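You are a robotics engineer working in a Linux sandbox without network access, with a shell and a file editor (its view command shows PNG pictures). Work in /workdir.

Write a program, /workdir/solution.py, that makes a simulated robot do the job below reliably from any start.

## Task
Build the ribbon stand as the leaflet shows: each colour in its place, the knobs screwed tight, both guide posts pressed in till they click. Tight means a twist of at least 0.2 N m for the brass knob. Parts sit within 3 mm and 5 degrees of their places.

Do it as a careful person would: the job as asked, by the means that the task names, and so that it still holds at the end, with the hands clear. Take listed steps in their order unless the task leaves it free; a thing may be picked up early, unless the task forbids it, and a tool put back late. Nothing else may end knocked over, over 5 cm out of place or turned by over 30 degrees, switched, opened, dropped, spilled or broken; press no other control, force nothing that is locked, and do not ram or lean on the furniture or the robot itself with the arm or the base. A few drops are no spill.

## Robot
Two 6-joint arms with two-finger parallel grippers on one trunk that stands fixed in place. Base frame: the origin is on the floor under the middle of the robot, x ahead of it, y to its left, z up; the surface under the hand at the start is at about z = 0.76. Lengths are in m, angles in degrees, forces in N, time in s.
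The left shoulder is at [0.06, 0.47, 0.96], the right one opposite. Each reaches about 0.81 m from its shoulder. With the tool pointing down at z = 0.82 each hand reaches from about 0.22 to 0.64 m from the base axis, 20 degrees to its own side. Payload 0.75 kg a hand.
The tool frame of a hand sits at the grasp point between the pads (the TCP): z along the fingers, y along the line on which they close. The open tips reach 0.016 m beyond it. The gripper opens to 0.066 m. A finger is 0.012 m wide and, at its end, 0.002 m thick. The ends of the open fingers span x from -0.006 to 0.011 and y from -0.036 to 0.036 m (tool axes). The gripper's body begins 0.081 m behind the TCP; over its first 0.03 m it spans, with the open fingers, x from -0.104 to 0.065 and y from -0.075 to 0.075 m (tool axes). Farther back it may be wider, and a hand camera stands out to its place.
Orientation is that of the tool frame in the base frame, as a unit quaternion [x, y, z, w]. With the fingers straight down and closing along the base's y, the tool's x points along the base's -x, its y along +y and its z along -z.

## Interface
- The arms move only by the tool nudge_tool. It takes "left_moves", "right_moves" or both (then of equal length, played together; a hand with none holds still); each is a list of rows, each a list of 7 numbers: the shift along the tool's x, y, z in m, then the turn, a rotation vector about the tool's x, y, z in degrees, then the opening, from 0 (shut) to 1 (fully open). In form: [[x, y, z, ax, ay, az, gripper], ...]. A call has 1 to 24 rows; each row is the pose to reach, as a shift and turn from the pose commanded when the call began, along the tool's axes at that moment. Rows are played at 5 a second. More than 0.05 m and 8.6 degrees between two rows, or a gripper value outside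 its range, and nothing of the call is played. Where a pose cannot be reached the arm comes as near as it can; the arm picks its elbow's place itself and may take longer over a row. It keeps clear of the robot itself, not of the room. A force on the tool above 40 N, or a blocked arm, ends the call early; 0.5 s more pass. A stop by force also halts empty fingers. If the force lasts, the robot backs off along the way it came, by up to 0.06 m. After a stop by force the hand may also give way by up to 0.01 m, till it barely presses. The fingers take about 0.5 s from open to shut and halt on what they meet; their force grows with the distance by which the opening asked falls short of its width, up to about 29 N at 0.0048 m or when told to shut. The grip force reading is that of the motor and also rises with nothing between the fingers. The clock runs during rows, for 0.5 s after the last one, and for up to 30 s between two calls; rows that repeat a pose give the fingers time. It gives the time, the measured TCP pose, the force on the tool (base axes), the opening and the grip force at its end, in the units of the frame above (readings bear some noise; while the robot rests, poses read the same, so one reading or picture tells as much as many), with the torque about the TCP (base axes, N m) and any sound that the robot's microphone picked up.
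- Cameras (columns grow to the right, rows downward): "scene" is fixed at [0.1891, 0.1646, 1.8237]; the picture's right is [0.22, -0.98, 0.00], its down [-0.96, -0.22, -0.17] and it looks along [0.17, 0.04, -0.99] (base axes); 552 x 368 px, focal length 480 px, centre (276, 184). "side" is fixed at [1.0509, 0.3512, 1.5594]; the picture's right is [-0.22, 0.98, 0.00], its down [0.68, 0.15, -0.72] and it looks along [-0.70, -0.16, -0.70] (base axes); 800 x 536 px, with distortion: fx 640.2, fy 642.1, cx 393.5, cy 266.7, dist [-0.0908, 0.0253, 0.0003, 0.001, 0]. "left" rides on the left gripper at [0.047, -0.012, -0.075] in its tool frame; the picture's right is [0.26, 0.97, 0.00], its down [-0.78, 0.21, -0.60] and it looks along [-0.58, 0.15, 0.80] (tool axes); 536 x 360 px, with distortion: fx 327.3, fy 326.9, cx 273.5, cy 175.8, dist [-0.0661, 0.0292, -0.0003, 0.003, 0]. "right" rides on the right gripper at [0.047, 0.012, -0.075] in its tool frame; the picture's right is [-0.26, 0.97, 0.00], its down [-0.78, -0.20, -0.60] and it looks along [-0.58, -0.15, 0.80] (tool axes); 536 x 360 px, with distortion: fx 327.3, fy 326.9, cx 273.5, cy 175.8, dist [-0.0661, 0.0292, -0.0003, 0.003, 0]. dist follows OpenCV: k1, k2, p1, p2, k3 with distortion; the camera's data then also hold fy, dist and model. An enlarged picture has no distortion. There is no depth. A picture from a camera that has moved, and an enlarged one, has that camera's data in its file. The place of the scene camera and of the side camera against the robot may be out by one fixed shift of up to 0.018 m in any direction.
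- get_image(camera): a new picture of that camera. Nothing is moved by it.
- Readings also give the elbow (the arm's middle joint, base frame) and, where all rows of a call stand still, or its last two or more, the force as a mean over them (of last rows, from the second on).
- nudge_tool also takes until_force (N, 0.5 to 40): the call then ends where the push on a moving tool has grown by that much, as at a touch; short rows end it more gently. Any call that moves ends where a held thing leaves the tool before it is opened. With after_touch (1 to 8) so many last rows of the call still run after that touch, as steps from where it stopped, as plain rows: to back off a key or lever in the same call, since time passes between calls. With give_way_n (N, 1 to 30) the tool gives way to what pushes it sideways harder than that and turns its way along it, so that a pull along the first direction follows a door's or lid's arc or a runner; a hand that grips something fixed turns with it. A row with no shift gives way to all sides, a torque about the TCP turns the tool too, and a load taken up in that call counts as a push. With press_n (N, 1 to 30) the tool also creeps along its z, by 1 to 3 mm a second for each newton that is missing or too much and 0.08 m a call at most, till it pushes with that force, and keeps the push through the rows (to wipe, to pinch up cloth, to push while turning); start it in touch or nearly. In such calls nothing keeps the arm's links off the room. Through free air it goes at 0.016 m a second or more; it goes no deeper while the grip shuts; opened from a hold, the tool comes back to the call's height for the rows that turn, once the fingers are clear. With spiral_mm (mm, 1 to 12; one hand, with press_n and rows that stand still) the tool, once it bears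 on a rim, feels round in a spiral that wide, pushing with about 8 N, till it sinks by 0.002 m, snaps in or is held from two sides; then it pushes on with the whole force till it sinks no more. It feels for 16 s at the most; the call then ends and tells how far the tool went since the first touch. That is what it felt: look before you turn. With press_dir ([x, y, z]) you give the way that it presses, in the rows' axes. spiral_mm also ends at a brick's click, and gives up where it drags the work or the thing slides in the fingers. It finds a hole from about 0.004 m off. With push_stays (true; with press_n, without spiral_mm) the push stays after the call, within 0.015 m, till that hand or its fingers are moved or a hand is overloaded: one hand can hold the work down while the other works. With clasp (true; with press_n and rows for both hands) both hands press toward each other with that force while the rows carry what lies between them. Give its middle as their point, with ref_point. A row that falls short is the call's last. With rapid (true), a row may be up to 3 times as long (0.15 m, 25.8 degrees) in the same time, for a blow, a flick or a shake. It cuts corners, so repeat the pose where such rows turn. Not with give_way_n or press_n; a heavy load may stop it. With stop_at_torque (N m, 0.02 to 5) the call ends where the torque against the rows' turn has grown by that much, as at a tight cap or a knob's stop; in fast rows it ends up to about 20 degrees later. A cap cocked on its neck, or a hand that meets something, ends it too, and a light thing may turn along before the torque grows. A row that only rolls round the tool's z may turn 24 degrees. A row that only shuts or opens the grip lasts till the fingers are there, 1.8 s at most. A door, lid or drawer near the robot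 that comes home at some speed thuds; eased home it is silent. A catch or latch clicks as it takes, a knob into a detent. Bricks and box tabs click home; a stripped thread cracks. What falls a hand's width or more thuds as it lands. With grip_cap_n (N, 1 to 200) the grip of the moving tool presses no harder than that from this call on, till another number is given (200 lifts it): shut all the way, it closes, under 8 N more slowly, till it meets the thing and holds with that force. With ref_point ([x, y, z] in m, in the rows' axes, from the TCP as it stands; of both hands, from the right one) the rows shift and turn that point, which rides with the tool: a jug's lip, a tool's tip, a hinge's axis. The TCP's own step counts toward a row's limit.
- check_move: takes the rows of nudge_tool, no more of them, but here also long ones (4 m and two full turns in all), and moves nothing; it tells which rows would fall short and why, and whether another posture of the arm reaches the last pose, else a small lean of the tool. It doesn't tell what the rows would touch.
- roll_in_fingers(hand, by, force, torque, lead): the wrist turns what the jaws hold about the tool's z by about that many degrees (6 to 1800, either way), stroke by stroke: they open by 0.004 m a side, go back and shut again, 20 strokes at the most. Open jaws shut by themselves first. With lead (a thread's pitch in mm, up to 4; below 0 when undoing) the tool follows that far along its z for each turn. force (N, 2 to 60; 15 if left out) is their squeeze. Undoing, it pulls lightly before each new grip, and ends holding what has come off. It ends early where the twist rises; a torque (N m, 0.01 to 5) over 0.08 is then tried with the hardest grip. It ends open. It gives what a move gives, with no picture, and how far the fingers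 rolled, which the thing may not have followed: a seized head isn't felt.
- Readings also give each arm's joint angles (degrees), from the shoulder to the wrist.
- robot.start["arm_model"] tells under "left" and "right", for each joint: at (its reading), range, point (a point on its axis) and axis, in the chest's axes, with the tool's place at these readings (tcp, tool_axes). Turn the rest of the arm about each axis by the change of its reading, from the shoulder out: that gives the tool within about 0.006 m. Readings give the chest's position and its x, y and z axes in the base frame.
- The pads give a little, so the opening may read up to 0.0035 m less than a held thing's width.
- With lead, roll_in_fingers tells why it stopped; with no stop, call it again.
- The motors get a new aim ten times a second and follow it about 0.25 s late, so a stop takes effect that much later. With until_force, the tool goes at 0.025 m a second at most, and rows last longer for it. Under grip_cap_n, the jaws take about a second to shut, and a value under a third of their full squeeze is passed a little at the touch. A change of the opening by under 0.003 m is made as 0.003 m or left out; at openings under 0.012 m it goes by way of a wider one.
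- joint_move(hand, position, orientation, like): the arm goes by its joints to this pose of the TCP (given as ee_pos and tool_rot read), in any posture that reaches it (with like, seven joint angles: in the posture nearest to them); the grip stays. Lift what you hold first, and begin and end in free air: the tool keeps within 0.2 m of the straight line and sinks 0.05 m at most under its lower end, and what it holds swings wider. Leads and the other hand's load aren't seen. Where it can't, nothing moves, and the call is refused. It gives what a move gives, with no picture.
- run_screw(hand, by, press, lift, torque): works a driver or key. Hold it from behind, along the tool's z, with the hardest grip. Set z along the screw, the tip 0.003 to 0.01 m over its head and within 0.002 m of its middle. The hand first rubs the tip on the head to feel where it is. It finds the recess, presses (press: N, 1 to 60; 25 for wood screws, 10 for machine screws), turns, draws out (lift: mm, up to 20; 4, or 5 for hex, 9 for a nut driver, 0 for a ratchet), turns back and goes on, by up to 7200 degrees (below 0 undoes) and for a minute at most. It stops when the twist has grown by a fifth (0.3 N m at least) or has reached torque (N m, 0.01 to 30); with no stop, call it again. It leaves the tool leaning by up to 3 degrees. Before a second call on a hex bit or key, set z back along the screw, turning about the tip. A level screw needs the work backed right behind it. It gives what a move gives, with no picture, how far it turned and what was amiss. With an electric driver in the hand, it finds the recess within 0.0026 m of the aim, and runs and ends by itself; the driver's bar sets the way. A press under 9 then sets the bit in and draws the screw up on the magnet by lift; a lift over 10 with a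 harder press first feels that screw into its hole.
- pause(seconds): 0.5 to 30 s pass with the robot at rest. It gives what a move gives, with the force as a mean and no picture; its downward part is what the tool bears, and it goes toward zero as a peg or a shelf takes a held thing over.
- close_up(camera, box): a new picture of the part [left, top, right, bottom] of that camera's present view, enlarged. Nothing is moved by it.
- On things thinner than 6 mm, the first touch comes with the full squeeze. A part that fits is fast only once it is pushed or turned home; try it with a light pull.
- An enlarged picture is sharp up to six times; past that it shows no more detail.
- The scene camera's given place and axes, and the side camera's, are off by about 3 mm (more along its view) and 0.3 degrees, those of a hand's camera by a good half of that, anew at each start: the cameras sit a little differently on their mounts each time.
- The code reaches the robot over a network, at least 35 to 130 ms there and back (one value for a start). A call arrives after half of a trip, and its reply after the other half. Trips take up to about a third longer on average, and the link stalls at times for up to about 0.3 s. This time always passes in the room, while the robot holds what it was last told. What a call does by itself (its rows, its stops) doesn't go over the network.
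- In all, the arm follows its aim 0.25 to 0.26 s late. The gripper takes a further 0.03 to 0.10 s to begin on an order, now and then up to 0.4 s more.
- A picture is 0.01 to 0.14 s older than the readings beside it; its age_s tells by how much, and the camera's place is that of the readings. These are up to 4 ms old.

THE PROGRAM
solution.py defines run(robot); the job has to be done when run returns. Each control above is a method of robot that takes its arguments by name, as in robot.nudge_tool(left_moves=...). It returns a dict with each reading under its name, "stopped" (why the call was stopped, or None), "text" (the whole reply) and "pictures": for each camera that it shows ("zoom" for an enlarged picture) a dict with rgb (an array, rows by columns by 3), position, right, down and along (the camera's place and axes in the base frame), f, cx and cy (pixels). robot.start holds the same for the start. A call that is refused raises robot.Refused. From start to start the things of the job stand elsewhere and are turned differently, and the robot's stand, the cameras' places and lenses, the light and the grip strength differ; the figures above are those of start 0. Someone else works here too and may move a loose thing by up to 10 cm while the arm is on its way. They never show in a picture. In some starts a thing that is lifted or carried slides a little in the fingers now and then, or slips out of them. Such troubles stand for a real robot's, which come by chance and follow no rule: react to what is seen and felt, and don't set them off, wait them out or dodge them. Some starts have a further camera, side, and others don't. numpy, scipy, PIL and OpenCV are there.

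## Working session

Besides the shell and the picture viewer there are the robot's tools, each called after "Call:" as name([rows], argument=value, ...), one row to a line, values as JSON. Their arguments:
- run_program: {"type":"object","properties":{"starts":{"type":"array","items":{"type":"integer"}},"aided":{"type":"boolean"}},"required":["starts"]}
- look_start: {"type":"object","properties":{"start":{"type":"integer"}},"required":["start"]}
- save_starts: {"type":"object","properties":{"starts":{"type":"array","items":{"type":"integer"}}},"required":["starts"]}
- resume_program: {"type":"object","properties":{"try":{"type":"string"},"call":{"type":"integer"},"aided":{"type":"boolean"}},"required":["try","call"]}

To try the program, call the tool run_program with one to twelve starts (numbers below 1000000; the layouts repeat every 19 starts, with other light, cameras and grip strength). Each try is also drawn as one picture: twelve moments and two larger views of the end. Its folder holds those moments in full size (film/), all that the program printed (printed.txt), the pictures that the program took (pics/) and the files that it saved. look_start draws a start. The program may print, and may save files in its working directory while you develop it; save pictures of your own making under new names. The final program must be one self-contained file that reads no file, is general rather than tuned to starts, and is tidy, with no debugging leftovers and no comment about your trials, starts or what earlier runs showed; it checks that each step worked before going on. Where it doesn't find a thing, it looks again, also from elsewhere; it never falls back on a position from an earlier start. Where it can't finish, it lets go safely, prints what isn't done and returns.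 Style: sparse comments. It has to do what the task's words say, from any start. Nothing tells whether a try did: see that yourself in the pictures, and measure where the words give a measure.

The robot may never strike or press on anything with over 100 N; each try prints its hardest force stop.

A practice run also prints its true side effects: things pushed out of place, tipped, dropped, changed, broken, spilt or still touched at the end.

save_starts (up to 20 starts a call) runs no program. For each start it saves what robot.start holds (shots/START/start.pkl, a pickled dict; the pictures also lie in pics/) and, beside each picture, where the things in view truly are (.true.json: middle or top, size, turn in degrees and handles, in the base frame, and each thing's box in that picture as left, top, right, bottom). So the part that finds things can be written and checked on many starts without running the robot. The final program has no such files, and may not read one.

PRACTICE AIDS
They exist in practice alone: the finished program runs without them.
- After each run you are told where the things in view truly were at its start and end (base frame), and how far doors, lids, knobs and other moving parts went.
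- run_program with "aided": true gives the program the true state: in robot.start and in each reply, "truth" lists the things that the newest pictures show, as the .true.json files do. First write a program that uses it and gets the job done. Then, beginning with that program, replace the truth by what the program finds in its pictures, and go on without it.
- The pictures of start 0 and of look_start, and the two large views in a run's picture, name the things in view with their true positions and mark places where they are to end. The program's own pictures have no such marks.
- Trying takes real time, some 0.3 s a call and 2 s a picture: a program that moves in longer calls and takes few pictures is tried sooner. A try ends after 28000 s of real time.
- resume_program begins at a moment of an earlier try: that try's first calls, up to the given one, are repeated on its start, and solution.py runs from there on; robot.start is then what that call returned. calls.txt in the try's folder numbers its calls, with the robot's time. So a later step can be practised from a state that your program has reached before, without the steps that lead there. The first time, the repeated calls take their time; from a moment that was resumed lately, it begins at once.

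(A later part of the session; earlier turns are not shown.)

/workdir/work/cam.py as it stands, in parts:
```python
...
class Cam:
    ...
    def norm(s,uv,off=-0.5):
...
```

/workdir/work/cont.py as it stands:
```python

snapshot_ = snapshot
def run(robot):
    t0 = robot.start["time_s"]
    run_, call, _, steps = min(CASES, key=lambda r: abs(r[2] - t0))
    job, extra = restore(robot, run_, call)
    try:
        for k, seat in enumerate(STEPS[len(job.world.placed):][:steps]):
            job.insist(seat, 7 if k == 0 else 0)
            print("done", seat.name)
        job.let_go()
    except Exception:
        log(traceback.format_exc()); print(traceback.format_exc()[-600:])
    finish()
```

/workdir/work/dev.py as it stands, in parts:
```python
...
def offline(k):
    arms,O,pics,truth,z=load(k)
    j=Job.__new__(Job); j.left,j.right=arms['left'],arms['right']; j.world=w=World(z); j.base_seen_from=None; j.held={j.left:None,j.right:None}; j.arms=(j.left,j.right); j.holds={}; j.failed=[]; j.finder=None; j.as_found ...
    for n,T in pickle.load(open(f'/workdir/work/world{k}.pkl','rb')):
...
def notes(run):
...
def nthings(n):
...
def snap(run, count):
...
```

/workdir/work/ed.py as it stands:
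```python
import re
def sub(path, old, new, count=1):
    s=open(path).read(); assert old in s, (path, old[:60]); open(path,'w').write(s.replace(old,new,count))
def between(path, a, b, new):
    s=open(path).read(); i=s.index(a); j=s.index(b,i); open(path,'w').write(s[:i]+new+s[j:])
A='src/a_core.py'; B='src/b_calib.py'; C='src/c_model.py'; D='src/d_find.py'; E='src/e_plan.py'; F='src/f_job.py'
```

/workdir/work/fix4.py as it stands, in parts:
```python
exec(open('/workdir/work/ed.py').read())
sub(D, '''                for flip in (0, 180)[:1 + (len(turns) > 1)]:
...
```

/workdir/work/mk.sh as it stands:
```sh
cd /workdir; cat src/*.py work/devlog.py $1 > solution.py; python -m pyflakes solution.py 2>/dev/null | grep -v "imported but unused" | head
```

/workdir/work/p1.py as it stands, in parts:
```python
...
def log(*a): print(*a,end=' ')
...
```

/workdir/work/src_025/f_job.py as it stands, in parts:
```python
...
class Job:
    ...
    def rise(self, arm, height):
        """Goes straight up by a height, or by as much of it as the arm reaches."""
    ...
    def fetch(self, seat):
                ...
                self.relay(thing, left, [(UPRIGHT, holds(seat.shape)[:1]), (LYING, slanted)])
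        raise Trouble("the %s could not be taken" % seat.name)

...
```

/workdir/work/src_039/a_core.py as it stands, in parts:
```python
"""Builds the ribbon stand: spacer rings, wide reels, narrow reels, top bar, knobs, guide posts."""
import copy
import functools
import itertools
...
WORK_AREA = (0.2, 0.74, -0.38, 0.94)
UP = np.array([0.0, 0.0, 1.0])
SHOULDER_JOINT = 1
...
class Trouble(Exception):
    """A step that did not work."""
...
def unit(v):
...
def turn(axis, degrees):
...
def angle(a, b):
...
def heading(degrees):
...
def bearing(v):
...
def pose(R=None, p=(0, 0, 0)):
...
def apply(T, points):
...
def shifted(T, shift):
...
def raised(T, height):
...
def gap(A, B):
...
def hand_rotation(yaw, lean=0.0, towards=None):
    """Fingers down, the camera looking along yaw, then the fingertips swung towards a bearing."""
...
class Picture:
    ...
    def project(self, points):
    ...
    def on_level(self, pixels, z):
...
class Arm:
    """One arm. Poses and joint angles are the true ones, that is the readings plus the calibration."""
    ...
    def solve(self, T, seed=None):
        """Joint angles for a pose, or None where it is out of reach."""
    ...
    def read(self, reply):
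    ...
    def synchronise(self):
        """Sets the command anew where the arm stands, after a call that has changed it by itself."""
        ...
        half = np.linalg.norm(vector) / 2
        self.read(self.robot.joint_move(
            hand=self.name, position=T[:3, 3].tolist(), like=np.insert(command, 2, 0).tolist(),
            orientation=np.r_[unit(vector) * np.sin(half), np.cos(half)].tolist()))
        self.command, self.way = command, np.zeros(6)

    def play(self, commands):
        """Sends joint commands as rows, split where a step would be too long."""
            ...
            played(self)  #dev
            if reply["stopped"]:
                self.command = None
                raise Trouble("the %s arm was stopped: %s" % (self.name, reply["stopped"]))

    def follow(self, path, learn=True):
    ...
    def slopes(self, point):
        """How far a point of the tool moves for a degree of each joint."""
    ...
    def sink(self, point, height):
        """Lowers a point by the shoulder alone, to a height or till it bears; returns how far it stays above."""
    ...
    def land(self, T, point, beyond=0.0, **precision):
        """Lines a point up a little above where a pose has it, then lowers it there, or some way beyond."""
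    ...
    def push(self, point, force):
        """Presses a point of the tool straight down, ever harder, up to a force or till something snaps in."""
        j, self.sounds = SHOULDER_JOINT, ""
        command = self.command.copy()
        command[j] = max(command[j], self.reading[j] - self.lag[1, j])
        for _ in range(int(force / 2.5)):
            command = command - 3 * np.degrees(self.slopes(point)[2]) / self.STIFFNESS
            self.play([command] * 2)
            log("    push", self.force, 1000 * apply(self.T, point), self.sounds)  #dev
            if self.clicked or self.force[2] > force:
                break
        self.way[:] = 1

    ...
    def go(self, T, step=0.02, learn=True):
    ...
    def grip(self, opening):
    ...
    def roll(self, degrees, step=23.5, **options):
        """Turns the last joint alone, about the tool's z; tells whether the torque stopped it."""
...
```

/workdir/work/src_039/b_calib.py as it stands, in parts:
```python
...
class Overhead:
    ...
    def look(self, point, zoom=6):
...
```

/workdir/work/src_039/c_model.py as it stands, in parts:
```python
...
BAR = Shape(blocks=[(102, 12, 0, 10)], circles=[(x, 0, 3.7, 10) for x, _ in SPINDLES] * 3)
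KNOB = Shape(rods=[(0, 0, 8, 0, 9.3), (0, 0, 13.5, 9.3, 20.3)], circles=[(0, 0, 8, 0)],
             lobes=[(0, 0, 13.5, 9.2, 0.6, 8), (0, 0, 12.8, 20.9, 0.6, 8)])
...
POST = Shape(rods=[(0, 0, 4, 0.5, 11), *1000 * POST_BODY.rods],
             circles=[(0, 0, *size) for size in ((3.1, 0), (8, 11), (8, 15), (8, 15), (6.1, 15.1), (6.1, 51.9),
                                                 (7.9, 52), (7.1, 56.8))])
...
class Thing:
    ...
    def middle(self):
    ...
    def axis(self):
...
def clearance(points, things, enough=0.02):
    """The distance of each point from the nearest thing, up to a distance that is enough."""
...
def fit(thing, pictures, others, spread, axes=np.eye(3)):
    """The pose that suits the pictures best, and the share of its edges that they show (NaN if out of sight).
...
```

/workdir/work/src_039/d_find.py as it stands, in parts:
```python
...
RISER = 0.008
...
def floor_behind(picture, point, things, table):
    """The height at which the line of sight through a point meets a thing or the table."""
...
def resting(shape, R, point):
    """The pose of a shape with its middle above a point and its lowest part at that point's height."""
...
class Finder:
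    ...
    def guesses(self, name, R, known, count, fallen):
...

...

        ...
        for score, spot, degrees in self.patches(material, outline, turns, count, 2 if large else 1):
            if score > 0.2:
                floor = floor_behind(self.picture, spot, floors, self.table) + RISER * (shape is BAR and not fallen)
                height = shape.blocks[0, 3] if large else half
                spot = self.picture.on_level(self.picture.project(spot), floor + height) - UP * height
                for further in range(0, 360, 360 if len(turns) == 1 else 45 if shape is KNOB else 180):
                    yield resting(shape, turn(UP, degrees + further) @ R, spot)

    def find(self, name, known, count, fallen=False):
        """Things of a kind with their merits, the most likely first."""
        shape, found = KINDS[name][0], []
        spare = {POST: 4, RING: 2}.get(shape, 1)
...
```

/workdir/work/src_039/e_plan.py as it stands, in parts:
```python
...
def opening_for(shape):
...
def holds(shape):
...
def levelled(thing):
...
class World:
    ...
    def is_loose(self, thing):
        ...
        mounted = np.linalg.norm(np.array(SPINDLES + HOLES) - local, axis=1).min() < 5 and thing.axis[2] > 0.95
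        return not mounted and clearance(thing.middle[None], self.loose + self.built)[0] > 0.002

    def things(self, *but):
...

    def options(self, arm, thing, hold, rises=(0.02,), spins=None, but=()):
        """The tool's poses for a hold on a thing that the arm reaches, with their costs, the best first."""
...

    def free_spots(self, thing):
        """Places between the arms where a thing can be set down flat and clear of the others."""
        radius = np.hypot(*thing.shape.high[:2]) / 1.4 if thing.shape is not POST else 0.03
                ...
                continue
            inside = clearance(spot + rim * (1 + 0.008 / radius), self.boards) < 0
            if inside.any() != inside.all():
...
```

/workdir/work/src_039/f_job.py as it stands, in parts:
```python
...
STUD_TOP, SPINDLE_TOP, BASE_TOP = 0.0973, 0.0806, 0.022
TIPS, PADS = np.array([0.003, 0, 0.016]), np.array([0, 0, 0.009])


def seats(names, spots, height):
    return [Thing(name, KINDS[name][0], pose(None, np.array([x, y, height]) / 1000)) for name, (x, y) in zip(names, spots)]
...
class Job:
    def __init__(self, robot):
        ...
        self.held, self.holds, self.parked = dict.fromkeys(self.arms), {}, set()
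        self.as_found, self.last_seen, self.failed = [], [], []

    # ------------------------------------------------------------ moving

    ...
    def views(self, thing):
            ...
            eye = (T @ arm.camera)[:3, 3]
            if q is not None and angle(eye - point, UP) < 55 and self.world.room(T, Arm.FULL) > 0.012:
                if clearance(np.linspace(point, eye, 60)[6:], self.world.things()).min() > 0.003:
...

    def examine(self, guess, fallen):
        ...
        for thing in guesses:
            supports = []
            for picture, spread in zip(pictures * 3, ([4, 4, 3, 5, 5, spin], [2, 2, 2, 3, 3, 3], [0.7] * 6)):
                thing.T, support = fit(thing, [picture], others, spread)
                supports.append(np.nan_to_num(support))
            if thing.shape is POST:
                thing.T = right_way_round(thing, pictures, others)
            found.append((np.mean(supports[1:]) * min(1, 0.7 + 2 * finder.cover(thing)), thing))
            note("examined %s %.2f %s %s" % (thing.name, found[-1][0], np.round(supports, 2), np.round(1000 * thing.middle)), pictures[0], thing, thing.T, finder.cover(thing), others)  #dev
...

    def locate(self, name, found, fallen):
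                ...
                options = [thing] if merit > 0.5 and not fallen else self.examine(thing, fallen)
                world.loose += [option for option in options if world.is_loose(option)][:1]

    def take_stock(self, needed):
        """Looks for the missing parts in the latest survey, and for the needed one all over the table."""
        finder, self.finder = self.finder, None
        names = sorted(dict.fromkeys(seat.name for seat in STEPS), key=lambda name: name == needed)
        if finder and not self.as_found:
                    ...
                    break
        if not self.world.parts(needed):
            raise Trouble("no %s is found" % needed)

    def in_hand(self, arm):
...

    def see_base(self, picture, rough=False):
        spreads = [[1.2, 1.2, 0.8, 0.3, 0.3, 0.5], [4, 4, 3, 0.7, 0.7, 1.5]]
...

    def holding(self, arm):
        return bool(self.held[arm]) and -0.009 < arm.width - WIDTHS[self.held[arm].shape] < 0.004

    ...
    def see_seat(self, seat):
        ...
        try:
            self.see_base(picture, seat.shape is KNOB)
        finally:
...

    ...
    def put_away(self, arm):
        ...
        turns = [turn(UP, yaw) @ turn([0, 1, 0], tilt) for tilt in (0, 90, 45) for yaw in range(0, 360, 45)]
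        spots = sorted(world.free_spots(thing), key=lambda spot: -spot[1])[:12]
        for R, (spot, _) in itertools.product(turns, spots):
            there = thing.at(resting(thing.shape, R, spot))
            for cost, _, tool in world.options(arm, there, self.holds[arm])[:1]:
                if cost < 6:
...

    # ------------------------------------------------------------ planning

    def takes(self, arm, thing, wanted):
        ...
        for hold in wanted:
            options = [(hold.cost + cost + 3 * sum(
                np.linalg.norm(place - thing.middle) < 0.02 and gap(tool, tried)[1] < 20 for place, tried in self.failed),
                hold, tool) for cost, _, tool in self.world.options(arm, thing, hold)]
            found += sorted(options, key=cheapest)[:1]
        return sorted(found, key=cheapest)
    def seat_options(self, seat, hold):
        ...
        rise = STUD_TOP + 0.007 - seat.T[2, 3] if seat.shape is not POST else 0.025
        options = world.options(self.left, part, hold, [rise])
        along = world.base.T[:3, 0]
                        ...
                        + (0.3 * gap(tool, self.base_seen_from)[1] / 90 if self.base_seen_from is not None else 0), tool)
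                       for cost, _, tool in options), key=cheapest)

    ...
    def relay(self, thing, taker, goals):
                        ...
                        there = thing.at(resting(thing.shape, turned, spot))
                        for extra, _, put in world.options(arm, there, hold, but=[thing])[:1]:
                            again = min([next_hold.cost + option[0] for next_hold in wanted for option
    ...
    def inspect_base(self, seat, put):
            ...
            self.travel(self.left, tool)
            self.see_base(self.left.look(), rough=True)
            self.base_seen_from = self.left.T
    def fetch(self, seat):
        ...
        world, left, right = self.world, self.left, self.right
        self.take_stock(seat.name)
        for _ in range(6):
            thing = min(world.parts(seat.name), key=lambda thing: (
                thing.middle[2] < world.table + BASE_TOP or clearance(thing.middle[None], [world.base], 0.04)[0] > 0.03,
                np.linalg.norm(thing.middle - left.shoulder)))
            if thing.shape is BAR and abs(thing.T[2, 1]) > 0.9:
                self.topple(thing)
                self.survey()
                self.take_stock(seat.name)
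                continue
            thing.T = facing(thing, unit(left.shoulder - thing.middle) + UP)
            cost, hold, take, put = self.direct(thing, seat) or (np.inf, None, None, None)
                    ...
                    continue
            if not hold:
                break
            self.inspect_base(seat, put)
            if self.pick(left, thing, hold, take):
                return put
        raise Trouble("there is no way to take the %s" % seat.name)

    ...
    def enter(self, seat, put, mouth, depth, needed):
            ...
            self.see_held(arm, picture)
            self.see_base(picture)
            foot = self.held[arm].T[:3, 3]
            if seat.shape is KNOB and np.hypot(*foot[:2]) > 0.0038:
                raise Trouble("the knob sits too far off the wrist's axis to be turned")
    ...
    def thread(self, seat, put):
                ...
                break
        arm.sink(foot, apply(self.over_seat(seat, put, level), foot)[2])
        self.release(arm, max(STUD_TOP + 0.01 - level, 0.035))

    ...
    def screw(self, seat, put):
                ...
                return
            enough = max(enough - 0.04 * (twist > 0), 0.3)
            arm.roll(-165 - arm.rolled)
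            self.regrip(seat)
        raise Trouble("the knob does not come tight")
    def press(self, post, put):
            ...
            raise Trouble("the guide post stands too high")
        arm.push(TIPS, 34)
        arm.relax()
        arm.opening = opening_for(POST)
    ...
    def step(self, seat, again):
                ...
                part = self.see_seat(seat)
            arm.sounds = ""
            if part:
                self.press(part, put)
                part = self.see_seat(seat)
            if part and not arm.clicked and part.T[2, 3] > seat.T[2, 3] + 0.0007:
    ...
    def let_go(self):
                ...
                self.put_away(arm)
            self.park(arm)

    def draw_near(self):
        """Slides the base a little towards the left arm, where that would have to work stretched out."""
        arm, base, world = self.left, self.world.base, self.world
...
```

```bash
cd /workdir; cat > work/e40.py <<'E'
exec(open('work/ed.py').read())
# ---- arm
sub(A,'import copy\n','import contextlib\nimport copy\n')
sub(A,'''        self.read(self.robot.joint_move(
            hand=self.name, position=T[:3, 3].tolist(), like=np.insert(command, 2, 0).tolist(),
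            orientation=np.r_[unit(vector) * np.sin(half), np.cos(half)].tolist()))
''','''        with contextlib.suppress(self.robot.Refused):
            self.read(self.robot.joint_move(
                hand=self.name, position=T[:3, 3].tolist(), like=np.insert(command, 2, 0).tolist(),
                orientation=np.r_[unit(vector) * np.sin(half), np.cos(half)].tolist()))
''')
sub(A,'''            if reply["stopped"]:
                self.command = None
                raise Trouble("the %s arm was stopped: %s" % (self.name, reply["stopped"]))
''','''            if reply["stopped"] or "out of reach" in reply["text"]:
                self.command = None
                raise Trouble("the %s arm fell short: %s" % (self.name, reply["stopped"] or "out of reach"))
''')
sub(A,'''        j, self.sounds = SHOULDER_JOINT, ""
        command = self.command.copy()
''','''        j, command = SHOULDER_JOINT, self.command.copy()
''')
sub(A,'''        for _ in range(int(force / 2.5)):
            command = command - 3 * np.degrees(self.slopes(point)[2]) / self.STIFFNESS
            self.play([command] * 2)
            log("    push", self.force, 1000 * apply(self.T, point), self.sounds)  #dev
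            if self.clicked or self.force[2] > force:
                break
''','''        for _ in range(int(force / 2.5)):
            command = command - 3 * np.degrees(self.slopes(point)[2]) / self.STIFFNESS
            self.play([command] * 2)
            log("    push", self.force, 1000 * apply(self.T, point), self.sounds)  #dev
            if self.clicked or self.force[2] > force or np.linalg.norm(self.force) > 33:
                break
''')
# ---- finder
sub(D,'''            if score > 0.2:
                floor = floor_behind(self.picture, spot, floors, self.table) + RISER * (shape is BAR and not fallen)
                height = shape.blocks[0, 3] if large else half
                spot = self.picture.on_level(self.picture.project(spot), floor + height) - UP * height
                for further in range(0, 360, 360 if len(turns) == 1 else 45 if shape is KNOB else 180):
                    yield resting(shape, turn(UP, degrees + further) @ R, spot)
''','''            if score > 0.2:
                near = [spot] if large else [spot + 0.008 * heading(way) for way in range(0, 360, 90)]
                levels = sorted(floor_behind(self.picture, point, floors, self.table) for point in near)
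                height = shape.blocks[0, 3] if large else half
                for floor in [levels[0], levels[-1]][levels[-1] - levels[0] < 0.004:]:
                    floor += RISER * (shape is BAR and not fallen)
                    foot = self.picture.on_level(self.picture.project(spot), floor + height) - UP * height
                    for further in range(0, 360, 360 if len(turns) == 1 else 45 if shape is KNOB else 180):
                        yield resting(shape, turn(UP, degrees + further) @ R, foot)
''')
# ---- world
sub(E,'''        return not mounted and clearance(thing.middle[None], self.loose + self.built)[0] > 0.002
''','''        return (thing.middle[0] > WORK_AREA[0] and not mounted
                and clearance(thing.middle[None], self.loose + self.built)[0] > 0.002)
''')
between(E,'    def options(self','    def free_spots','''    def rating(self, arm, way, opening, *but):
        """What it costs to work in the first of some poses, with room in the second too and all of them in reach."""
        tool = way[0]
        lean, stretch = angle(tool[:3, 2], -UP), max(arm.stretch(step) for step in way)
        q = arm.solve(tool) if lean <= 50 and abs(tool[2, 1]) <= 0.42 and stretch <= 0.99 else None
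        room = -1 if q is None else min(self.room(step, opening, *but) for step in way[:2])
        if room < -0.0015:
            return np.inf
        return ((lean / 40) ** 2 + (3 * tool[2, 1]) ** 2 + (max(0.006 - room, 0) / 0.003) ** 2
                + (max(stretch - 0.94, 0) / 0.02) ** 2 + (abs(q[5]) / 165) ** 8 + (q[3] / 60) ** 2)

    def options(self, arm, thing, hold, rise=0.02, but=()):
        """The tool's poses for a hold on a thing that the arm reaches, with their costs, the best first."""
        T = levelled(thing)
        tools = [hold.tool(T, spin) for spin in range(0, 360, 180 if thing.shape is BAR else 15)]
        costs = [self.rating(arm, [tool, backed(tool, 0.025), raised(tool, rise)], opening_for(thing.shape), thing, *but)
                 for tool in tools]
        return sorted((option for option in zip(costs, tools) if option[0] < np.inf), key=cheapest)

    def inland(self, point):
        """How far a point lies within the outline round the boards and the base, where the table is surely free."""
        corners = np.vstack([apply(board.T, board.shape.points)[:, :2] for board in self.boards + [self.base]])
        return cv2.pointPolygonTest(cv2.convexHull(np.float32(corners)), point[:2].tolist(), True)

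    def way_out(self, thing):
        """The shift over the table that takes a thing farthest from the others."""
        points = apply(thing.T, thing.shape.lines[0]) + UP * 0.003

        def freedom(shift):
            room = clearance(points + np.linspace(0, 1, 6)[:, None, None] * shift, self.things(thing), 0.03)
            blocked = room.min() < min(room[0].min() - 0.001, 0.001)
            return room[-1].mean() + room[-1].min() - blocked + min(self.inland(thing.middle + shift), 0) / 2

        return max((length * heading(way) for length in (0.015, 0.03, 0.045) for way in range(0, 360, 20)), key=freedom)

''')
between(E,'''        """Places between the arms''','''            inside = clearance(spot + rim''','''        """Places where a thing can be set down flat and clear of the others."""
        radius = np.hypot(*thing.shape.high[:2]) / 1.4 if thing.shape is not POST else 0.03
        rim = np.array([radius * heading(k) for k in range(0, 360, 30)] + [[0, 0, 0]])
        for x, y in itertools.product(np.arange(0.26, 0.5, 0.015), np.arange(-0.15, 0.7, 0.015)):
            spot = np.array([x, y, self.table + 0.004])
            if self.inland(spot) < radius - 0.02:
                continue
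''')
s=open(F).read()
s=s.replace('for cost, _, tool in world.options(','for cost, tool in world.options(').replace('for cost, _, tool in self.world.options(','for cost, tool in self.world.options(')
s=s.replace('for cost, _, tool in options)','for cost, tool in options)').replace('for extra, _, put in world.options(','for extra, put in world.options(')
s=s.replace('world.options(self.left, part, hold, [rise])','world.options(self.left, part, hold, rise)')
open(F,'w').write(s)
# ---- job
sub(F,'self.as_found, self.last_seen, self.failed = [], [], []','self.as_found, self.last_seen, self.doubtful, self.failed = [], [], [], []')
sub(F,'if q is not None and angle(eye - point, UP) < 55 and','if q is not None and q[2] < 140 and angle(eye - point, UP) < 55 and')
sub(F,'''            supports = []
            for picture, spread in zip(pictures * 3, ([4, 4, 3, 5, 5, spin], [2, 2, 2, 3, 3, 3], [0.7] * 6)):
                thing.T, support = fit(thing, [picture], others, spread)
''','''            supports = []
            for shown, spread in ((pictures, [4, 4, 4, 5, 5, spin]), (pictures[-1:], [2, 2, 2, 3, 3, 3]), (pictures[:1], [0.7] * 6)):
                thing.T, support = fit(thing, shown, others, spread)
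''')
sub(F,'found.append((np.mean(supports[1:]) * min(','found.append((np.sqrt(supports[1] * supports[2]) * min(')
sub(F,'''                world.loose += [option for option in options if world.is_loose(option)][:1]
''','''                for option in [option for option in options if world.is_loose(option)][:1]:
                    (self.doubtful if len(self.failures(option)) > 1 else world.loose).append(option)

    def failures(self, thing):
        """The tool's poses in which taking a thing at this place has failed."""
        return [tool for place, tool in self.failed if np.linalg.norm(place - thing.middle) < 0.02]
''')
sub(F,'''        finder, self.finder = self.finder, None
        names =''','''        finder, self.finder, self.doubtful = self.finder, None, []
        names =''')
sub(F,'''        if not self.world.parts(needed):
            raise Trouble("no %s is found" % needed)
''','''        self.world.loose += [thing for thing in self.doubtful if thing.name == needed][:not self.world.parts(needed)]
        if not self.world.parts(needed):
            raise Trouble("no %s is found" % needed)
''')
between(F,'    def see_base','    def holding','''    def see_base(self, picture, spreads=(STILL, NUDGED)):
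        if all(self.refit(self.world.base, picture, spread, 0.4) is False for spread in spreads):
            raise Trouble("the base is not where it was")

''')
sub(F,'TIPS, PADS = np.array([0.003, 0, 0.016]), np.array([0, 0, 0.009])\n','''TIPS, PADS = np.array([0.003, 0, 0.016]), np.array([0, 0, 0.009])
# How far off the base may be, in mm and degrees.
STILL, NUDGED, SEEN_ANEW = [1.2, 1.2, 0.8, 0.3, 0.3, 0.5], [4, 4, 0.8, 0.3, 0.3, 1.5], [4, 4, 3, 0.7, 0.7, 1.5]
''')
sub(F,'self.see_base(picture, seat.shape is KNOB)','self.see_base(picture, [NUDGED, SEEN_ANEW] if seat.shape is KNOB else [STILL, NUDGED])')
sub(F,'self.see_base(self.left.look(), rough=True)','self.see_base(self.left.look(), [SEEN_ANEW])')
sub(F,'''        spots = sorted(world.free_spots(thing), key=lambda spot: -spot[1])[:12]
''','''        spots = sorted(world.free_spots(thing), key=lambda spot: np.linalg.norm(spot[0] - arm.T[:3, 3]) + max(
            np.linalg.norm((spot[0] - arm.shoulder)[:2]), 0.5) - 10 * spot[1])[:12]
''')
sub(F,'''            options = [(hold.cost + cost + 3 * sum(
                np.linalg.norm(place - thing.middle) < 0.02 and gap(tool, tried)[1] < 20 for place, tried in self.failed),
                hold, tool) for cost, tool in self.world.options(arm, thing, hold)]
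''','''            options = [(hold.cost + cost + 3 * sum(gap(tool, tried)[1] < 20 for tried in self.failures(thing)), hold, tool)
                       for cost, tool in self.world.options(arm, thing, hold)]
''')
sub(F,'''    # ------------------------------------------------------------ planning
''','''    def dislodge(self, thing):
        """Drags a thing that no hold fits into the open, pinched by its end faces or under the shut fingertips."""
        world, shift, start = self.world, self.world.way_out(thing), thing.middle
        top = np.r_[start[:2], apply(thing.T, thing.shape.points)[:, 2].max()]
        grips = [(3, 0.003, hand_rotation(yaw, lean), top, TIPS) for yaw in range(0, 360, 30) for lean in (0, 20, -20)]
        if thing.shape is not BAR and abs(thing.axis[2]) < 0.35:
            grips += [(0, min(thing.shape.high[2] + 0.012, Arm.FULL), hand_rotation(bearing(thing.axis) + side, lean),
                       start + UP * 0.002, PADS) for side in (-90, 90) for lean in (0, 20, -20, 35, -35)]
        ways = []
        for arm, (price, opening, R, place, point) in itertools.product(self.arms, grips):
            tool = pose(R, place - R @ point)
            price += 3 * sum(gap(tool, tried)[1] < 20 for tried in self.failures(thing))
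            ways.append((price + world.rating(arm, [tool, shifted(tool, shift), raised(tool, 0.02)], opening, thing),
                         arm, opening, tool))
        cost, arm, opening, tool = min(ways, key=cheapest)
        self.failed.append((start, tool))
        log("  dislodge", arm.name, round(cost, 1), opening, 1000 * shift, tool[:3, 2])  #dev
        if cost == np.inf:
            raise Trouble("there is no way to take the %s" % thing.name)
        if self.sight(arm, thing, tool):
            tool, pinch = shifted(tool, thing.middle - start), opening > 0.01
            arm.opening = opening
            arm.go(raised(tool, 0.025))
            arm.land(tool, TIPS, tolerance=0.001)
            if pinch:
                arm.grip(0)
            arm.go(shifted(arm.T, shift + UP * (0.002 if pinch else -0.007)), 0.005, learn=False)
            arm.grip(opening)
            arm.rise(0.04)
            thing.T = shifted(thing.T, shift)

    # ------------------------------------------------------------ planning
''')
sub(F,'''                self.topple(thing)
                self.survey()
                self.take_stock(seat.name)
                continue
''','''                self.topple(thing)
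                self.survey()
                continue
''')
sub(F,'''        self.take_stock(seat.name)
        for _ in range(6):
            thing = min(world.parts(seat.name), key=lambda thing: (
''','''        for _ in range(6):
            self.take_stock(seat.name)
            thing = min(world.parts(seat.name), key=lambda thing: (
                len(self.failures(thing)) > 1,
''')
sub(F,'''            if not hold:
                break
            self.inspect_base(seat, put)
''','''            if not hold:
                self.dislodge(thing)
                self.survey()
                continue
            self.inspect_base(seat, put)
''')
sub(F,'raise Trouble("there is no way to take the %s" % seat.name)','raise Trouble("the %s could not be taken" % seat.name)')
sub(F,'''            self.see_base(picture)
            foot = self.held[arm].T[:3, 3]
''','''            if seat.shape is not BAR:  # The bar hides too much of the base.
                self.see_base(picture)
            foot = self.held[arm].T[:3, 3]
''')
sub(F,'''        arm.sink(foot, apply(self.over_seat(seat, put, level), foot)[2])
''','''        if arm.sink(foot, apply(self.over_seat(seat, put, level), foot)[2]) > mouth - level - 0.008:
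            raise Trouble("the %s does not go down" % seat.name)
''')
sub(F,'''            enough = max(enough - 0.04 * (twist > 0), 0.3)
            arm.roll(-165 - arm.rolled)
''','''            if twist:  # The fingers slipped round the knob, which may have dragged the base.
                enough = max(enough - 0.04, 0.3)
                arm.rise(0.03)
            arm.roll(-165 - arm.rolled)
            if twist:
                self.see_base(arm.look(), [NUDGED, SEEN_ANEW])
''')
sub(F,'''            arm.sounds = ""
            if part:
                self.press(part, put)
''','''            if part and not arm.clicked:
                self.press(part, put)
''')
sub(F,'''        arm.push(TIPS, 34)
''','''        if not arm.clicked:
            arm.push(TIPS, 32)
''')
sub(F,'''        self.failed = []

''','''        self.failed, arm.sounds = [], ""

''')
sub(F,'''            self.park(arm)

    def draw_near''','''            self.park(arm)
            arm.synchronise()

    def draw_near''')
E
python work/e40.py; grep -n "options(" src/*.py | cut -c1-150; grep -n "rough" src/f_job.py; sh work/mk.sh; cat work/p1.py
```

```text
src/e_plan.py:130:    def options(self, arm, thing, hold, rise=0.02, but=()):
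src/f_job.py:362:            for cost, tool in world.options(arm, there, self.holds[arm])[:1]:
src/f_job.py:375:            for cost, tool in world.options(arm, flat, hold, but=[bar]):
src/f_job.py:427:                       for cost, tool in self.world.options(arm, thing, hold)]
src/f_job.py:431:    def seat_options(self, seat, hold):
src/f_job.py:435:        options = world.options(self.left, part, hold, rise)
src/f_job.py:444:            for _, tool in self.seat_options(seat, hold)[:1]:
src/f_job.py:455:                        for extra, put in self.seat_options(seat, hold)[:1]:
src/f_job.py:474:                        for extra, put in world.options(arm, there, hold, but=[thing])[:1]:
src/f_job.py:476:                                         in world.options(taker, there, next_hold, but=[thing])], default=np.inf)
exec(open('/workdir/work/dev.py').read())
def log(*a): print(*a,end=' ')
class Done(Exception): pass
for k in map(int,sys.argv[2:]):
    j=offline(k); w=j.world; t0=time.time(); print(k,end=': ')
    def pick(arm,thing,hold,tool): w.loose.remove(thing); j.tmp=thing; return True
    def set_down(arm,T,tool):
        t=j.tmp.at(T); w.loose.append(t); return t
    def over(*a): raise Done()
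    j.pick,j.set_down,j.inspect_base,j.hand_over=pick,set_down,lambda *a:None,over
    for i,seat in enumerate(STEPS):
        try:
            if i<int(sys.argv[1]): [w.loose.remove(t) for t in w.parts(seat.name)[:1]]
            else: j.fetch(seat)
        except Trouble as e: print('TROUBLE',e,end=' ')
        except Done: pass
        w.placed.append(seat)
    print(round(time.time()-t0),'s',flush=True)
```

```bash
cd /workdir; export OMP_NUM_THREADS=1; cat > work/e41.py <<'E'
exec(open('work/ed.py').read())
sub(D,'''                for floor in [levels[0], levels[-1]][levels[-1] - levels[0] < 0.004:]:
''','''                for floor in [levels[0]] + [level for level in levels[-1:] if level > levels[0] + 0.004]:
''')
sub(F,'''        self.world.loose += [thing for thing in self.doubtful if thing.name == needed][:not self.world.parts(needed)]
        if not self.world.parts(needed):
            raise Trouble("no %s is found" % needed)
''','''        if not self.world.parts(needed):
            last_resort = [thing for thing in self.doubtful if thing.name == needed]
            if not last_resort:
                raise Trouble("no %s is found" % needed)
            self.world.loose.append(last_resort[0])
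''')
E
python work/e41.py; sed -i 's/j.as_found=\[1\]; j.last_seen=\[\]/j.as_found=[1]; j.last_seen=[]; j.doubtful=[]/' work/dev.py
cat > work/c7.py <<'E'
exec(open('/workdir/work/dev.py').read())
for run,c,i in (('039_start1968',889,158),('039_start1963',605,123)):
    N=notes(run); j=snap(run,c); w=j.world
    t,o=nthings(N[i]); w.loose.append(t); j.sight=lambda *a: False
    t0=time.time(); j.dislodge(t); j.dislodge(t); j.dislodge(t); print(time.time()-t0)
    s=w.way_out(t); t.T=shifted(t.T,s)
    if t.shape is BAR: t.T=resting(BAR,turn(UP,bearing(t.T[:3,0])),np.r_[t.middle[:2],w.table])
    for arm in j.arms: print(arm.name,[(round(c,1),h.pitch) for c,h,_ in j.takes(arm,t,holds(t.shape))])
    j.failed=[]; j.dislodge(t)
for k in range(19):
    j=offline(k); w=j.world; bar=w.parts('top bar')[0]
    w.loose=[t for t in w.loose if t.shape in (KNOB,POST)]
    t0=time.time(); sp=list(w.free_spots(bar)); print(k,len(sp),round(time.time()-t0,1),end='; ')
E
python work/c7.py; (python work/p1.py 0 0 1 2 3 4 5 6 7 8 9 > work/o1.txt &  python work/p1.py 0 10 11 12 13 14 15 16 17 18 > work/o2.txt; wait); grep -c TROUBLE work/o1.txt work/o2.txt; sed -E 's/  plan 0 [0-9.]+ //g; s/  plan//g' work/o1.txt work/o2.txt | cut -c1-260
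```

```text
  dislodge right 0.3 0.0323 [-42.29  15.39   0.  ] [ 0.24  0.24 -0.94]
  dislodge left 1.0 0.0323 [-42.29  15.39   0.  ] [ 0.  0. -1.]
  dislodge left 3.0 0.003 [-42.29  15.39   0.  ] [ 0.  0. -1.]
0.99550461769104
left [(np.float64(4.8), 90), (np.float64(5.3), -90)]
right [(np.float64(4.8), -90), (np.float64(4.8), 90), (np.float64(8.6), -135)]
  dislodge left 0.0 0.0323 [-14.1    5.13   0.  ] [ 0.  0. -1.]
  dislodge left 3.5 0.003 [-11.49   9.64   0.  ] [ 0.17 -0.3  -0.94]
  dislodge left 4.6 0.003 [-11.49   9.64   0.  ] [ 0.  0. -1.]
  dislodge left 4.7 0.003 [-11.49   9.64   0.  ] [ 0.  0. -1.]
0.7373020648956299
left [(np.float64(3.7), 0), (np.float64(4.0), 0), (np.float64(6.4), -10), (np.float64(7.0), -10), (np.float64(7.1), 10)]
right []
  dislodge left 3.1 0.003 [-5.21 29.54  0.  ] [ 0.  0. -1.]
0 14 0.1; 1 8 0.1; 2 16 0.1; 3 16 0.2; 4 14 0.1; 5 14 0.1; 6 7 0.1; 7 36 0.1; 8 15 0.1; 9 14 0.1; 10 15 0.1; 11 13 0.1; 12 13 0.1; 13 14 0.1; 14 16 0.1; 15 8 0.1; 16 13 0.1; 17 16 0.1; 18 15 0.1; work/o1.txt:5
work/o2.txt:7
0:  10 1.6  -10 0.4  30 4.7   relay right -20 1.7 [335.    30.   758.17] [0. 0. 1.]  -10 1.3  -20 1.5  None inf   relay right 0 0.0 [305.    -0.   758.17] [0. 0. 1.]  None inf   relay right 0 0.0 [305.    -0.   758.17] [0. 0. 1.]  None inf   relay right 0 1.8 
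1: TROUBLE no spacer ring is found  -30 4.6  None inf   relay right -20 2.0 [395.    75.   762.78] [0. 0. 1.]  None inf   relay right -15 1.3 [380.    60.   762.78] [0. 0. 1.]  None inf   relay right -15 3.8 [380.    60.   762.78] [0. 0. 1.]  None inf   relay 
2:  -10 0.4  -30 2.5  None inf   handover -105 2.0  None inf   handover -90 0.4 8 s
3: TROUBLE no spacer ring is found  30 6.0   relay right -10 0.4 [290.    45.   759.83] [0. 0. 1.]  20 1.7  None inf   relay right -15 1.8 [275.    -0.   759.83] [0. 0. 1.]  None inf   relay right 0 0.0 [275.    -0.   759.83] [0. 0. 1.]  None inf   relay right
4:  -20 1.4  -10 0.9  None inf   relay right 0 0.1 [320.    -0.   764.97] [0. 0. 1.]  None inf   relay right 0 0.0 [320.    -0.   764.97] [0. 0. 1.]  None inf   handover -90 0.7 TROUBLE no guide post is found 8 s
5:  10 1.6  -30 3.0  -10 0.8  None inf   relay right 0 0.0 [305.    15.   757.43] [0. 0. 1.]  None inf   relay right 0 0.0 [305.    15.   757.43] [0. 0. 1.]  None inf   relay right 0 0.0 [305.    15.   757.43] [0. 0. 1.]  None inf   handover -90 0.0  None inf 
6:  20 1.5  10 0.8  45 6.8  None inf   relay right 0 0.3 [305.    -0.   766.82] [0. 0. 1.]  None inf   relay right 0 0.2 [305.    -0.   766.82] [0. 0. 1.]  None inf   handover -90 2.5  None inf   handover -90 0.5 8 s
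7:  10 1.6  -10 0.3  10 0.4  -30 3.7  -10 0.9  20 1.8  None inf   relay right 0 0.1 [305.   -45.   769.49] [0. 0. 1.]  None inf   relay right 0 0.1 [305.   -45.   769.49] [0. 0. 1.]  None inf   relay right 0 0.1 [305.   -45.   769.49] [0. 0. 1.] TROUBLE no gui
8:  -10 0.3  10 0.6  None inf   relay right -15 1.3 [290.    15.   764.24] [0. 0. 1.]  None inf   relay right 0 2.3 [290.    15.   764.24] [0. 0. 1.] TROUBLE no knob is found  None inf   handover -90 5.0 TROUBLE no guide post is found 7 s
9:  -10 1.0  30 4.6  10 3.0  -20 2.1  None inf   relay right 0 0.0 [335.    15.   758.66] [0. 0. 1.]  None inf   relay right 0 0.0 [335.    15.   758.66] [0. 0. 1.]  None inf   relay right 0 0.0 [335.    15.   758.66] [0. 0. 1.]  None inf   handover 90 1.6  No
10:  -20 1.3  20 1.5  None inf   relay right 0 0.0 [320.    -0.   766.11] [0. 0. 1.]  None inf   relay right 15 1.4 [320.    -0.   766.11] [0. 0. 1.]  None inf   relay right 0 0.1 [320.    -0.   766.11] [0. 0. 1.]  None inf   handover 90 0.7 TROUBLE no guide p
11:  None inf   relay right 0 0.5 [350.   -15.   765.86] [0. 0. 1.]  10 0.3  -10 1.1  None inf   relay right 0 0.0 [320.    -0.   765.86] [0. 0. 1.]  None inf   relay right 0 0.0 [320.    -0.   765.86] [0. 0. 1.]  None inf   relay right 0 0.5 [320.    -0.   76
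12:  30 6.0  10 0.5  None inf   relay right 0 0.0 [305.    -0.   765.02] [0. 0. 1.]  None inf   relay right 0 0.9 [305.    -0.   765.02] [0. 0. 1.]  None inf   relay right 0 0.0 [305.    -0.   765.02] [0. 0. 1.] TROUBLE no guide post is found TROUBLE no guide 
13:  10 1.8  -10 0.5  10 0.3  None inf   relay left -30 5.4 [365.    30.   766.37] [0. 0. 1.]  None inf   relay right 15 2.3 [365.    30.   766.37] [0. 0. 1.]  None inf   handover -90 6.4 TROUBLE no guide post is found 9 s
14:  10 0.5  -20 2.0  -10 0.8  None inf   relay right 0 0.0 [275.    45.   758.78] [0. 0. 1.]  None inf   relay right 0 0.0 [275.    45.   758.78] [0. 0. 1.]  None inf   relay right 0 0.0 [275.    45.   758.78] [0. 0. 1.]  None inf   handover -90 0.3 TROUBLE n
15:  -30 2.6  10 0.3  None inf   relay right 0 0.5 [365.    15.   767.17] [0. 0. 1.]  None inf   handover 90 0.5 TROUBLE no guide post is found 7 s
16: TROUBLE no spacer ring is found  None inf   handover -90 1.5  None inf   handover 105 4.5 4 s
17:  10 1.6  -20 1.5  10 0.9  None inf   relay right 0 0.0 [275.    45.   757.38] [0. 0. 1.]  None inf   relay right 0 0.1 [275.    45.   757.38] [0. 0. 1.]  None inf   handover 90 1.7  None inf   handover -90 0.0 8 s
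18:  -10 0.5 TROUBLE no blue reel is found  None inf   relay right 0 0.0 [320.    -0.   764.49] [0. 0. 1.]  None inf   relay right 0 0.0 [320.    -0.   764.49] [0. 0. 1.]  None inf   relay right -15 1.2 [320.    -0.   764.49] [0. 0. 1.]  None inf   handover -9
```

```bash
cd /workdir; grep -n "SNAP\|TROUBLE\|STEP\|out of reach" runs/039_start1974/log.txt | cut -c1-140 | head -14; cat > work/cases.py <<'E'

CASES = [("039_start1968", 889, 1482.5, 1), ("039_start1963", 605, 956.3, 1)]
E
sh work/mk.sh "work/cases.py work/cont.py"
```

```text
13:  HEARD 113 222.1 ["left hand out of reach, approached as far as the arm can: row 8 (row 8: the arm would meet the robot's body; short by
46:STEP spacer ring False
47:  SNAP 133 step 271.0 cpu 34
55:TROUBLE a pose is out of reach
56:  HEARD 157 318.3 ['left hand out of reach, approached as far as the arm can: row 2 (row 2: joint 5 at its end (1 is at the shoulder); sh
59:STEP spacer ring True
60:  SNAP 174 step 322.2 cpu 38
76:TROUBLE there is no way to take the spacer ring
79:STEP spacer ring True
80:  SNAP 221 step 392.6 cpu 46
89:TROUBLE there is no way to take the spacer ring
92:STEP spacer ring True
93:  SNAP 262 step 453.2 cpu 51
102:TROUBLE there is no way to take the spacer ring
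```

Call:
resume_program(try="039_start1968", call=889)

```text
start 1968: the program ran to its end; ended at 2050 s after 300 calls; force stops 0; side effects: none; picture: runs/040_start1968/film.png
truly, at the start (base frame, m): ribbon stand base middle [0.401, 0.195, 0.808], turned -138.0 degrees; spacer ring middle [0.389, 0.596, 0.773], turned 81.0 degrees; wide red reel middle [0.311, 0.62, 0.782], turned 6.0 degrees; narrow white reel middle [0.387, -0.178, 0.774], turned -61.0 degrees; spacer ring middle [0.475, 0.688, 0.771], turned 85.0 degrees; wide yellow reel middle [0.377, 0.46, 0.782], turned 22.0 degrees; narrow purple reel middle [0.279, 0.005, 0.775], turned -23.0 degrees; spacer ring middle [0.468, 0.376, 0.765], turned -12.0 degrees; wide green reel middle [0.317, 0.699, 0.779], turned -14.0 degrees; narrow blue reel middle [0.451, 0.011, 0.776], turned 31.0 degrees; top bar middle [0.453, 0.546, 0.781], turned -87.0 degrees; brass knob middle [0.298, -0.067, 0.778], turned 158.0 degrees; brass knob middle [0.365, -0.065, 0.778], turned 118.0 degrees; brass knob middle [0.48, -0.084, 0.778], turned -90.0 degrees; guide post middle [0.461, -0.143, 0.776], turned 75.0 degrees; guide post middle [0.31, -0.163, 0.774], turned -111.0 degrees
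truly, at the end (base frame, m): ribbon stand base middle [0.403, 0.195, 0.808], turned -138.0 degrees; spacer ring middle [0.476, 0.237, 0.787], turned 158.0 degrees; wide red reel middle [0.476, 0.237, 0.807], turned 32.0 degrees; narrow white reel middle [0.476, 0.237, 0.83], turned -90.0 degrees; spacer ring middle [0.355, 0.126, 0.787], turned 112.0 degrees; wide yellow reel middle [0.415, 0.181, 0.807], turned 97.0 degrees; narrow purple reel middle [0.416, 0.181, 0.83], turned 23.0 degrees; spacer ring middle [0.415, 0.181, 0.787], turned 110.0 degrees; wide green reel middle [0.355, 0.126, 0.807], turned -65.0 degrees; narrow blue reel middle [0.356, 0.126, 0.83], turned 129.0 degrees; top bar middle [0.415, 0.181, 0.845], turned -138.0 degrees; brass knob middle [0.476, 0.236, 0.86], turned -24.0 degrees; brass knob middle [0.416, 0.181, 0.86], turned 173.0 degrees; brass knob middle [0.355, 0.126, 0.86], turned 126.0 degrees; guide post middle [0.46, -0.142, 0.776], turned 163.0 degrees; guide post middle [0.311, -0.163, 0.774], turned -41.0 degrees
done knob
```

```bash
cd /workdir; grep -v "HEARD\|settled\|push\|tighten\|regrip\|stroke\|tips ab\|peg\|guide post" runs/040_start1968/log.txt | cut -c1-170 | head -90
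```

```text
  #0 survey
  #1 fit base 0.80 [0. 0. 0.] [ 0. -0.  0.] 
STEP knob True
  SNAP 907 step 1487.8 cpu 3
  #2 fit base 0.84 [-1.  -0.6 -2.7] [ 0.6  0.1 -0.3] 
  #3 examined knob 0.18 [0.24 0.27 0.25] [354. 128. 868.] 0.00 [0. 0. 0.] [0. 0. 0.] 
  found knob [('0.47', [335.0, 58.0, 772.0], '-0.04'), ('0.23', [381.0, 812.0, 769.0], '0.67'), ('0.22', [359.0, 855.0, 772.0], '-0.13'), ('0.13', [414.0, 918.0, 769.0], 
  found knob [('0.43', [336.0, 58.0, 773.0], '0.03')]
  #8 examined knob 0.64 [0.62 0.59 0.7 ] [335.  58. 774.] 0.37 [0. 0. 0.] [0. 0. 0.] 
  #9 examined knob 0.66 [0.64 0.59 0.74] [335.  58. 774.] 0.37 [0. 0. 0.] [0. 0. 0.] 
  plan None inf
  dislodge right 0.3 0.0323 [-42.29  15.39   0.  ] [ 0.25  0.24 -0.94]
  #10 fit knob 0.62 [ 0.9  1.1 -0.3] [-0.6 -0.4 -2.6] 
    sunk 1 above 0.5 beyond 0.02 [-0.6 -1.8  2.4]
  #11 survey
  #12 fit base 0.78 [1.  0.3 1.1] [ 0.  -0.   0.3] 
  found knob [('0.35', [299.0, 69.0, 770.0], '0.02')]
  #17 examined knob 0.58 [0.57 0.6  0.57] [297.  71. 774.] 0.28 [0. 0. 0.] [0. 0. 0.] 
  #18 examined knob 0.57 [0.56 0.59 0.56] [297.  71. 774.] 0.27 [0. 0. 0.] [0. 0. 0.] 
  plan None inf
  relay left 90 11.3 [345.15  -0.   780.53] [-1.  0.  0.]
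  #19 fit knob 0.73 [ 1.1  0.3 -1.7] [1.4 1.2 0.8] 
  #20 fit knob 0.66 [-0.2  0.2  0.1] [-0.3 -0.1 -1.4] 
    sunk 4 above 0.9 beyond 0.71 [-2.   1.3 13.3]
  gripped 0.0262 33.3 [-1.16 -0.52 -1.2 ]
  #21 held knob 0.71 [ 0.1 -0.  -0.9] [ 0.1 -0.2 -1.4] G [-10.7   0.3   9.2] [ 1.   -0.03  0.01] w 26.2
  #22 held knob 0.74 [0.1 0.  0.1] [ 0.1 -0.5  0.9] G [-10.6   0.2   9.2] [ 1.   -0.01  0.02] w 26.1
    sunk 3 above 1.7 beyond 0.60 [-0.8  1.   9.6]
  #23 fit knob 0.74 [ 0.1 -1.1  0.2] [ 0.3 -0.  -0.5] 
  plan None inf
  relay right 45 9.5 [320.    -0.   767.03] [0. 0. 1.]
  #24 fit knob 0.84 [-0.5  0.9  1.5] [-0.6  2.1  2.4] 
  #25 fit knob 0.79 [-0.4  0.1  0.3] [ 0.  -0.6  1. ] 
    sunk 1 above 0.6 beyond -0.01 [-1.7 -6.4  3.6]
  gripped 0.0262 33.4 [-1.49  0.17  0.39]
  #26 held knob 0.79 [ 0.1  0.5 -0.4] [ 0.1 -0.3 -0.4] G [-6.   0.5 18.8] [ 0.71 -0.   -0.71] w 26.2
  #27 held knob 0.83 [-0.1 -0.   0.2] [-0.1 -0.5 -1.3] G [-6.1  0.6 19. ] [ 0.71 -0.02 -0.7 ] w 26.2
    sunk 2 above 3.7 beyond 0.64 [-4.7 -4.1  9. ]
  #28 fit knob 0.77 [-0.1 -0.9 -1.1] [-0.2 -1.1 -0. ] 
  plan 0 0.0
  #29 fit base 0.82 [-1.1 -0.1 -0.9] [ 0.1  0.  -0.1] 
  #30 fit knob 0.75 [ 0.9  0.3 -0.1] [2.5 0.4 0.6] 
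  #31 fit knob 0.78 [-0.1 -0.  -0.4] [-0.4  0.3 -0.2] 
    sunk 1 above -0.9 beyond -0.10 [-4.7 10.   2.6]
  gripped 0.026 33.0 [ 0.21 -0.46  1.03]
    slid 0.7536619886537429 0.8311149293387075
  #32 held knob 0.83 [-0.2  0.1  0. ] [0.  2.6 0.1] G [-0.4  0.1 19. ] [-0.03 -0.   -1.  ] w 26.0
  SNAP 1065 fetched 1803.3 cpu 35
  #33 held knob 0.75 [ 0.1 -0.1 -0.5] [-0.  -0.3 -1.6] G [-0.3  0.1 18.5] [-0.02 -0.   -1.  ] w 26.1
  #34 fit base nan [ 0.1 -0.2  0.1] [-0. -0.  0.] 
    sunk 2 above 5.8 beyond 1.14 [-6.9  8.9 12.7]
  entered 0.8 [-0.26  0.46  7.47]
  #35 held knob 0.76 [-0.1 -0.1  0.2] [-0.1  0.2 -1. ] G [-0.4 -0.  18.6] [-0.03 -0.   -1.  ] w 26.1
  #36 fit base 0.62 [ 1.4 -0.9  0.1] [-0.   0.   0.4] 
    sunk 2 above 5.3 beyond 1.19 [-6.2  7.5 11.8]
  entered 0.3 [1.07 0.63 6.98]
    sunk 2 above -0.3 beyond 0.30 [0.1 0.9 3.7]
    sunk 2 above -0.9 beyond 0.17 [-0.6 -0.2  3.1]
  #37 fit base 0.71 [-0.5 -1.2  0. ] [-0.  -0.  -0.1] 
  #38 fit knob 0.61 [-0.4  0.1  0.5] [-0.  -0.3 11.8] 
  seat [ 0.21 -0.31  0.5 ] 0.3
CPU 35.461696262
```

Call:
resume_program(try="039_start1963", call=605)

```text
start 1963: the program ran to its end; ended at 1802 s after 368 calls; force stops 0; side effects: none; picture: runs/041_start1963/film.png
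truly, at the start (base frame, m): ribbon stand base middle [0.474, 0.204, 0.808], turned -85.0 degrees; spacer ring middle [0.342, 0.697, 0.765], turned -18.0 degrees; wide red reel middle [0.308, 0.562, 0.782], turned -102.0 degrees; narrow white reel middle [0.297, -0.113, 0.776], turned 80.0 degrees; spacer ring middle [0.37, 0.488, 0.773], turned -41.0 degrees; wide yellow reel middle [0.293, 0.399, 0.782], turned -169.0 degrees; narrow purple reel middle [0.408, 0.005, 0.776], turned 175.0 degrees; spacer ring middle [0.446, 0.375, 0.77], turned 59.0 degrees; wide green reel middle [0.45, 0.719, 0.774], turned 1.0 degrees; narrow blue reel middle [0.52, -0.013, 0.775], turned -134.0 degrees; top bar middle [0.444, 0.525, 0.781], turned -90.0 degrees; brass knob middle [0.408, -0.138, 0.778], turned 87.0 degrees; brass knob middle [0.463, -0.179, 0.77], turned -60.0 degrees; brass knob middle [0.349, -0.021, 0.778], turned 83.0 degrees; guide post middle [0.398, -0.062, 0.776], turned 71.0 degrees; guide post middle [0.424, -0.093, 0.776], turned 80.0 degrees
truly, at the end (base frame, m): ribbon stand base middle [0.472, 0.205, 0.808], turned -86.0 degrees; spacer ring middle [0.489, 0.207, 0.787], turned -122.0 degrees; wide red reel middle [0.484, 0.289, 0.807], turned -163.0 degrees; narrow white reel middle [0.484, 0.288, 0.83], turned 47.0 degrees; spacer ring middle [0.484, 0.288, 0.787], turned 156.0 degrees; wide yellow reel middle [0.489, 0.206, 0.807], turned 161.0 degrees; narrow purple reel middle [0.49, 0.207, 0.83], turned 42.0 degrees; spacer ring middle [0.497, 0.126, 0.787], turned -113.0 degrees; wide green reel middle [0.496, 0.125, 0.807], turned -134.0 degrees; narrow blue reel middle [0.497, 0.125, 0.83], turned -78.0 degrees; top bar middle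 [0.59, 0.22, 0.771], turned 87.0 degrees; brass knob middle [0.408, -0.138, 0.778], turned 87.0 degrees; brass knob middle [0.463, -0.179, 0.77], turned -60.0 degrees; brass knob middle [0.349, -0.021, 0.778], turned 83.0 degrees; guide post middle [0.401, -0.062, 0.776], turned -19.0 degrees; guide post middle [0.427, -0.094, 0.776], turned -10.0 degrees
Trying again, as the top bar stands on its edge, out of reach
Trying again, as the top bar stands on its edge, out of reach
Trying again, as the top bar stands on its edge, out of reach
Traceback (most recent call last):
  File "solution.py", line 2196, in run
    job.insist(seat, 7 if k == 0 else 0)
    ~~~~~~~~~~^^^^^^^^^^^^^^^^^^^^^^^^^^
  File "solution.py", line 2076, in insist
    raise Trouble("the %s could not be fitted" % seat.name)
<run_path>.Trouble: the top bar could not be fitted
```

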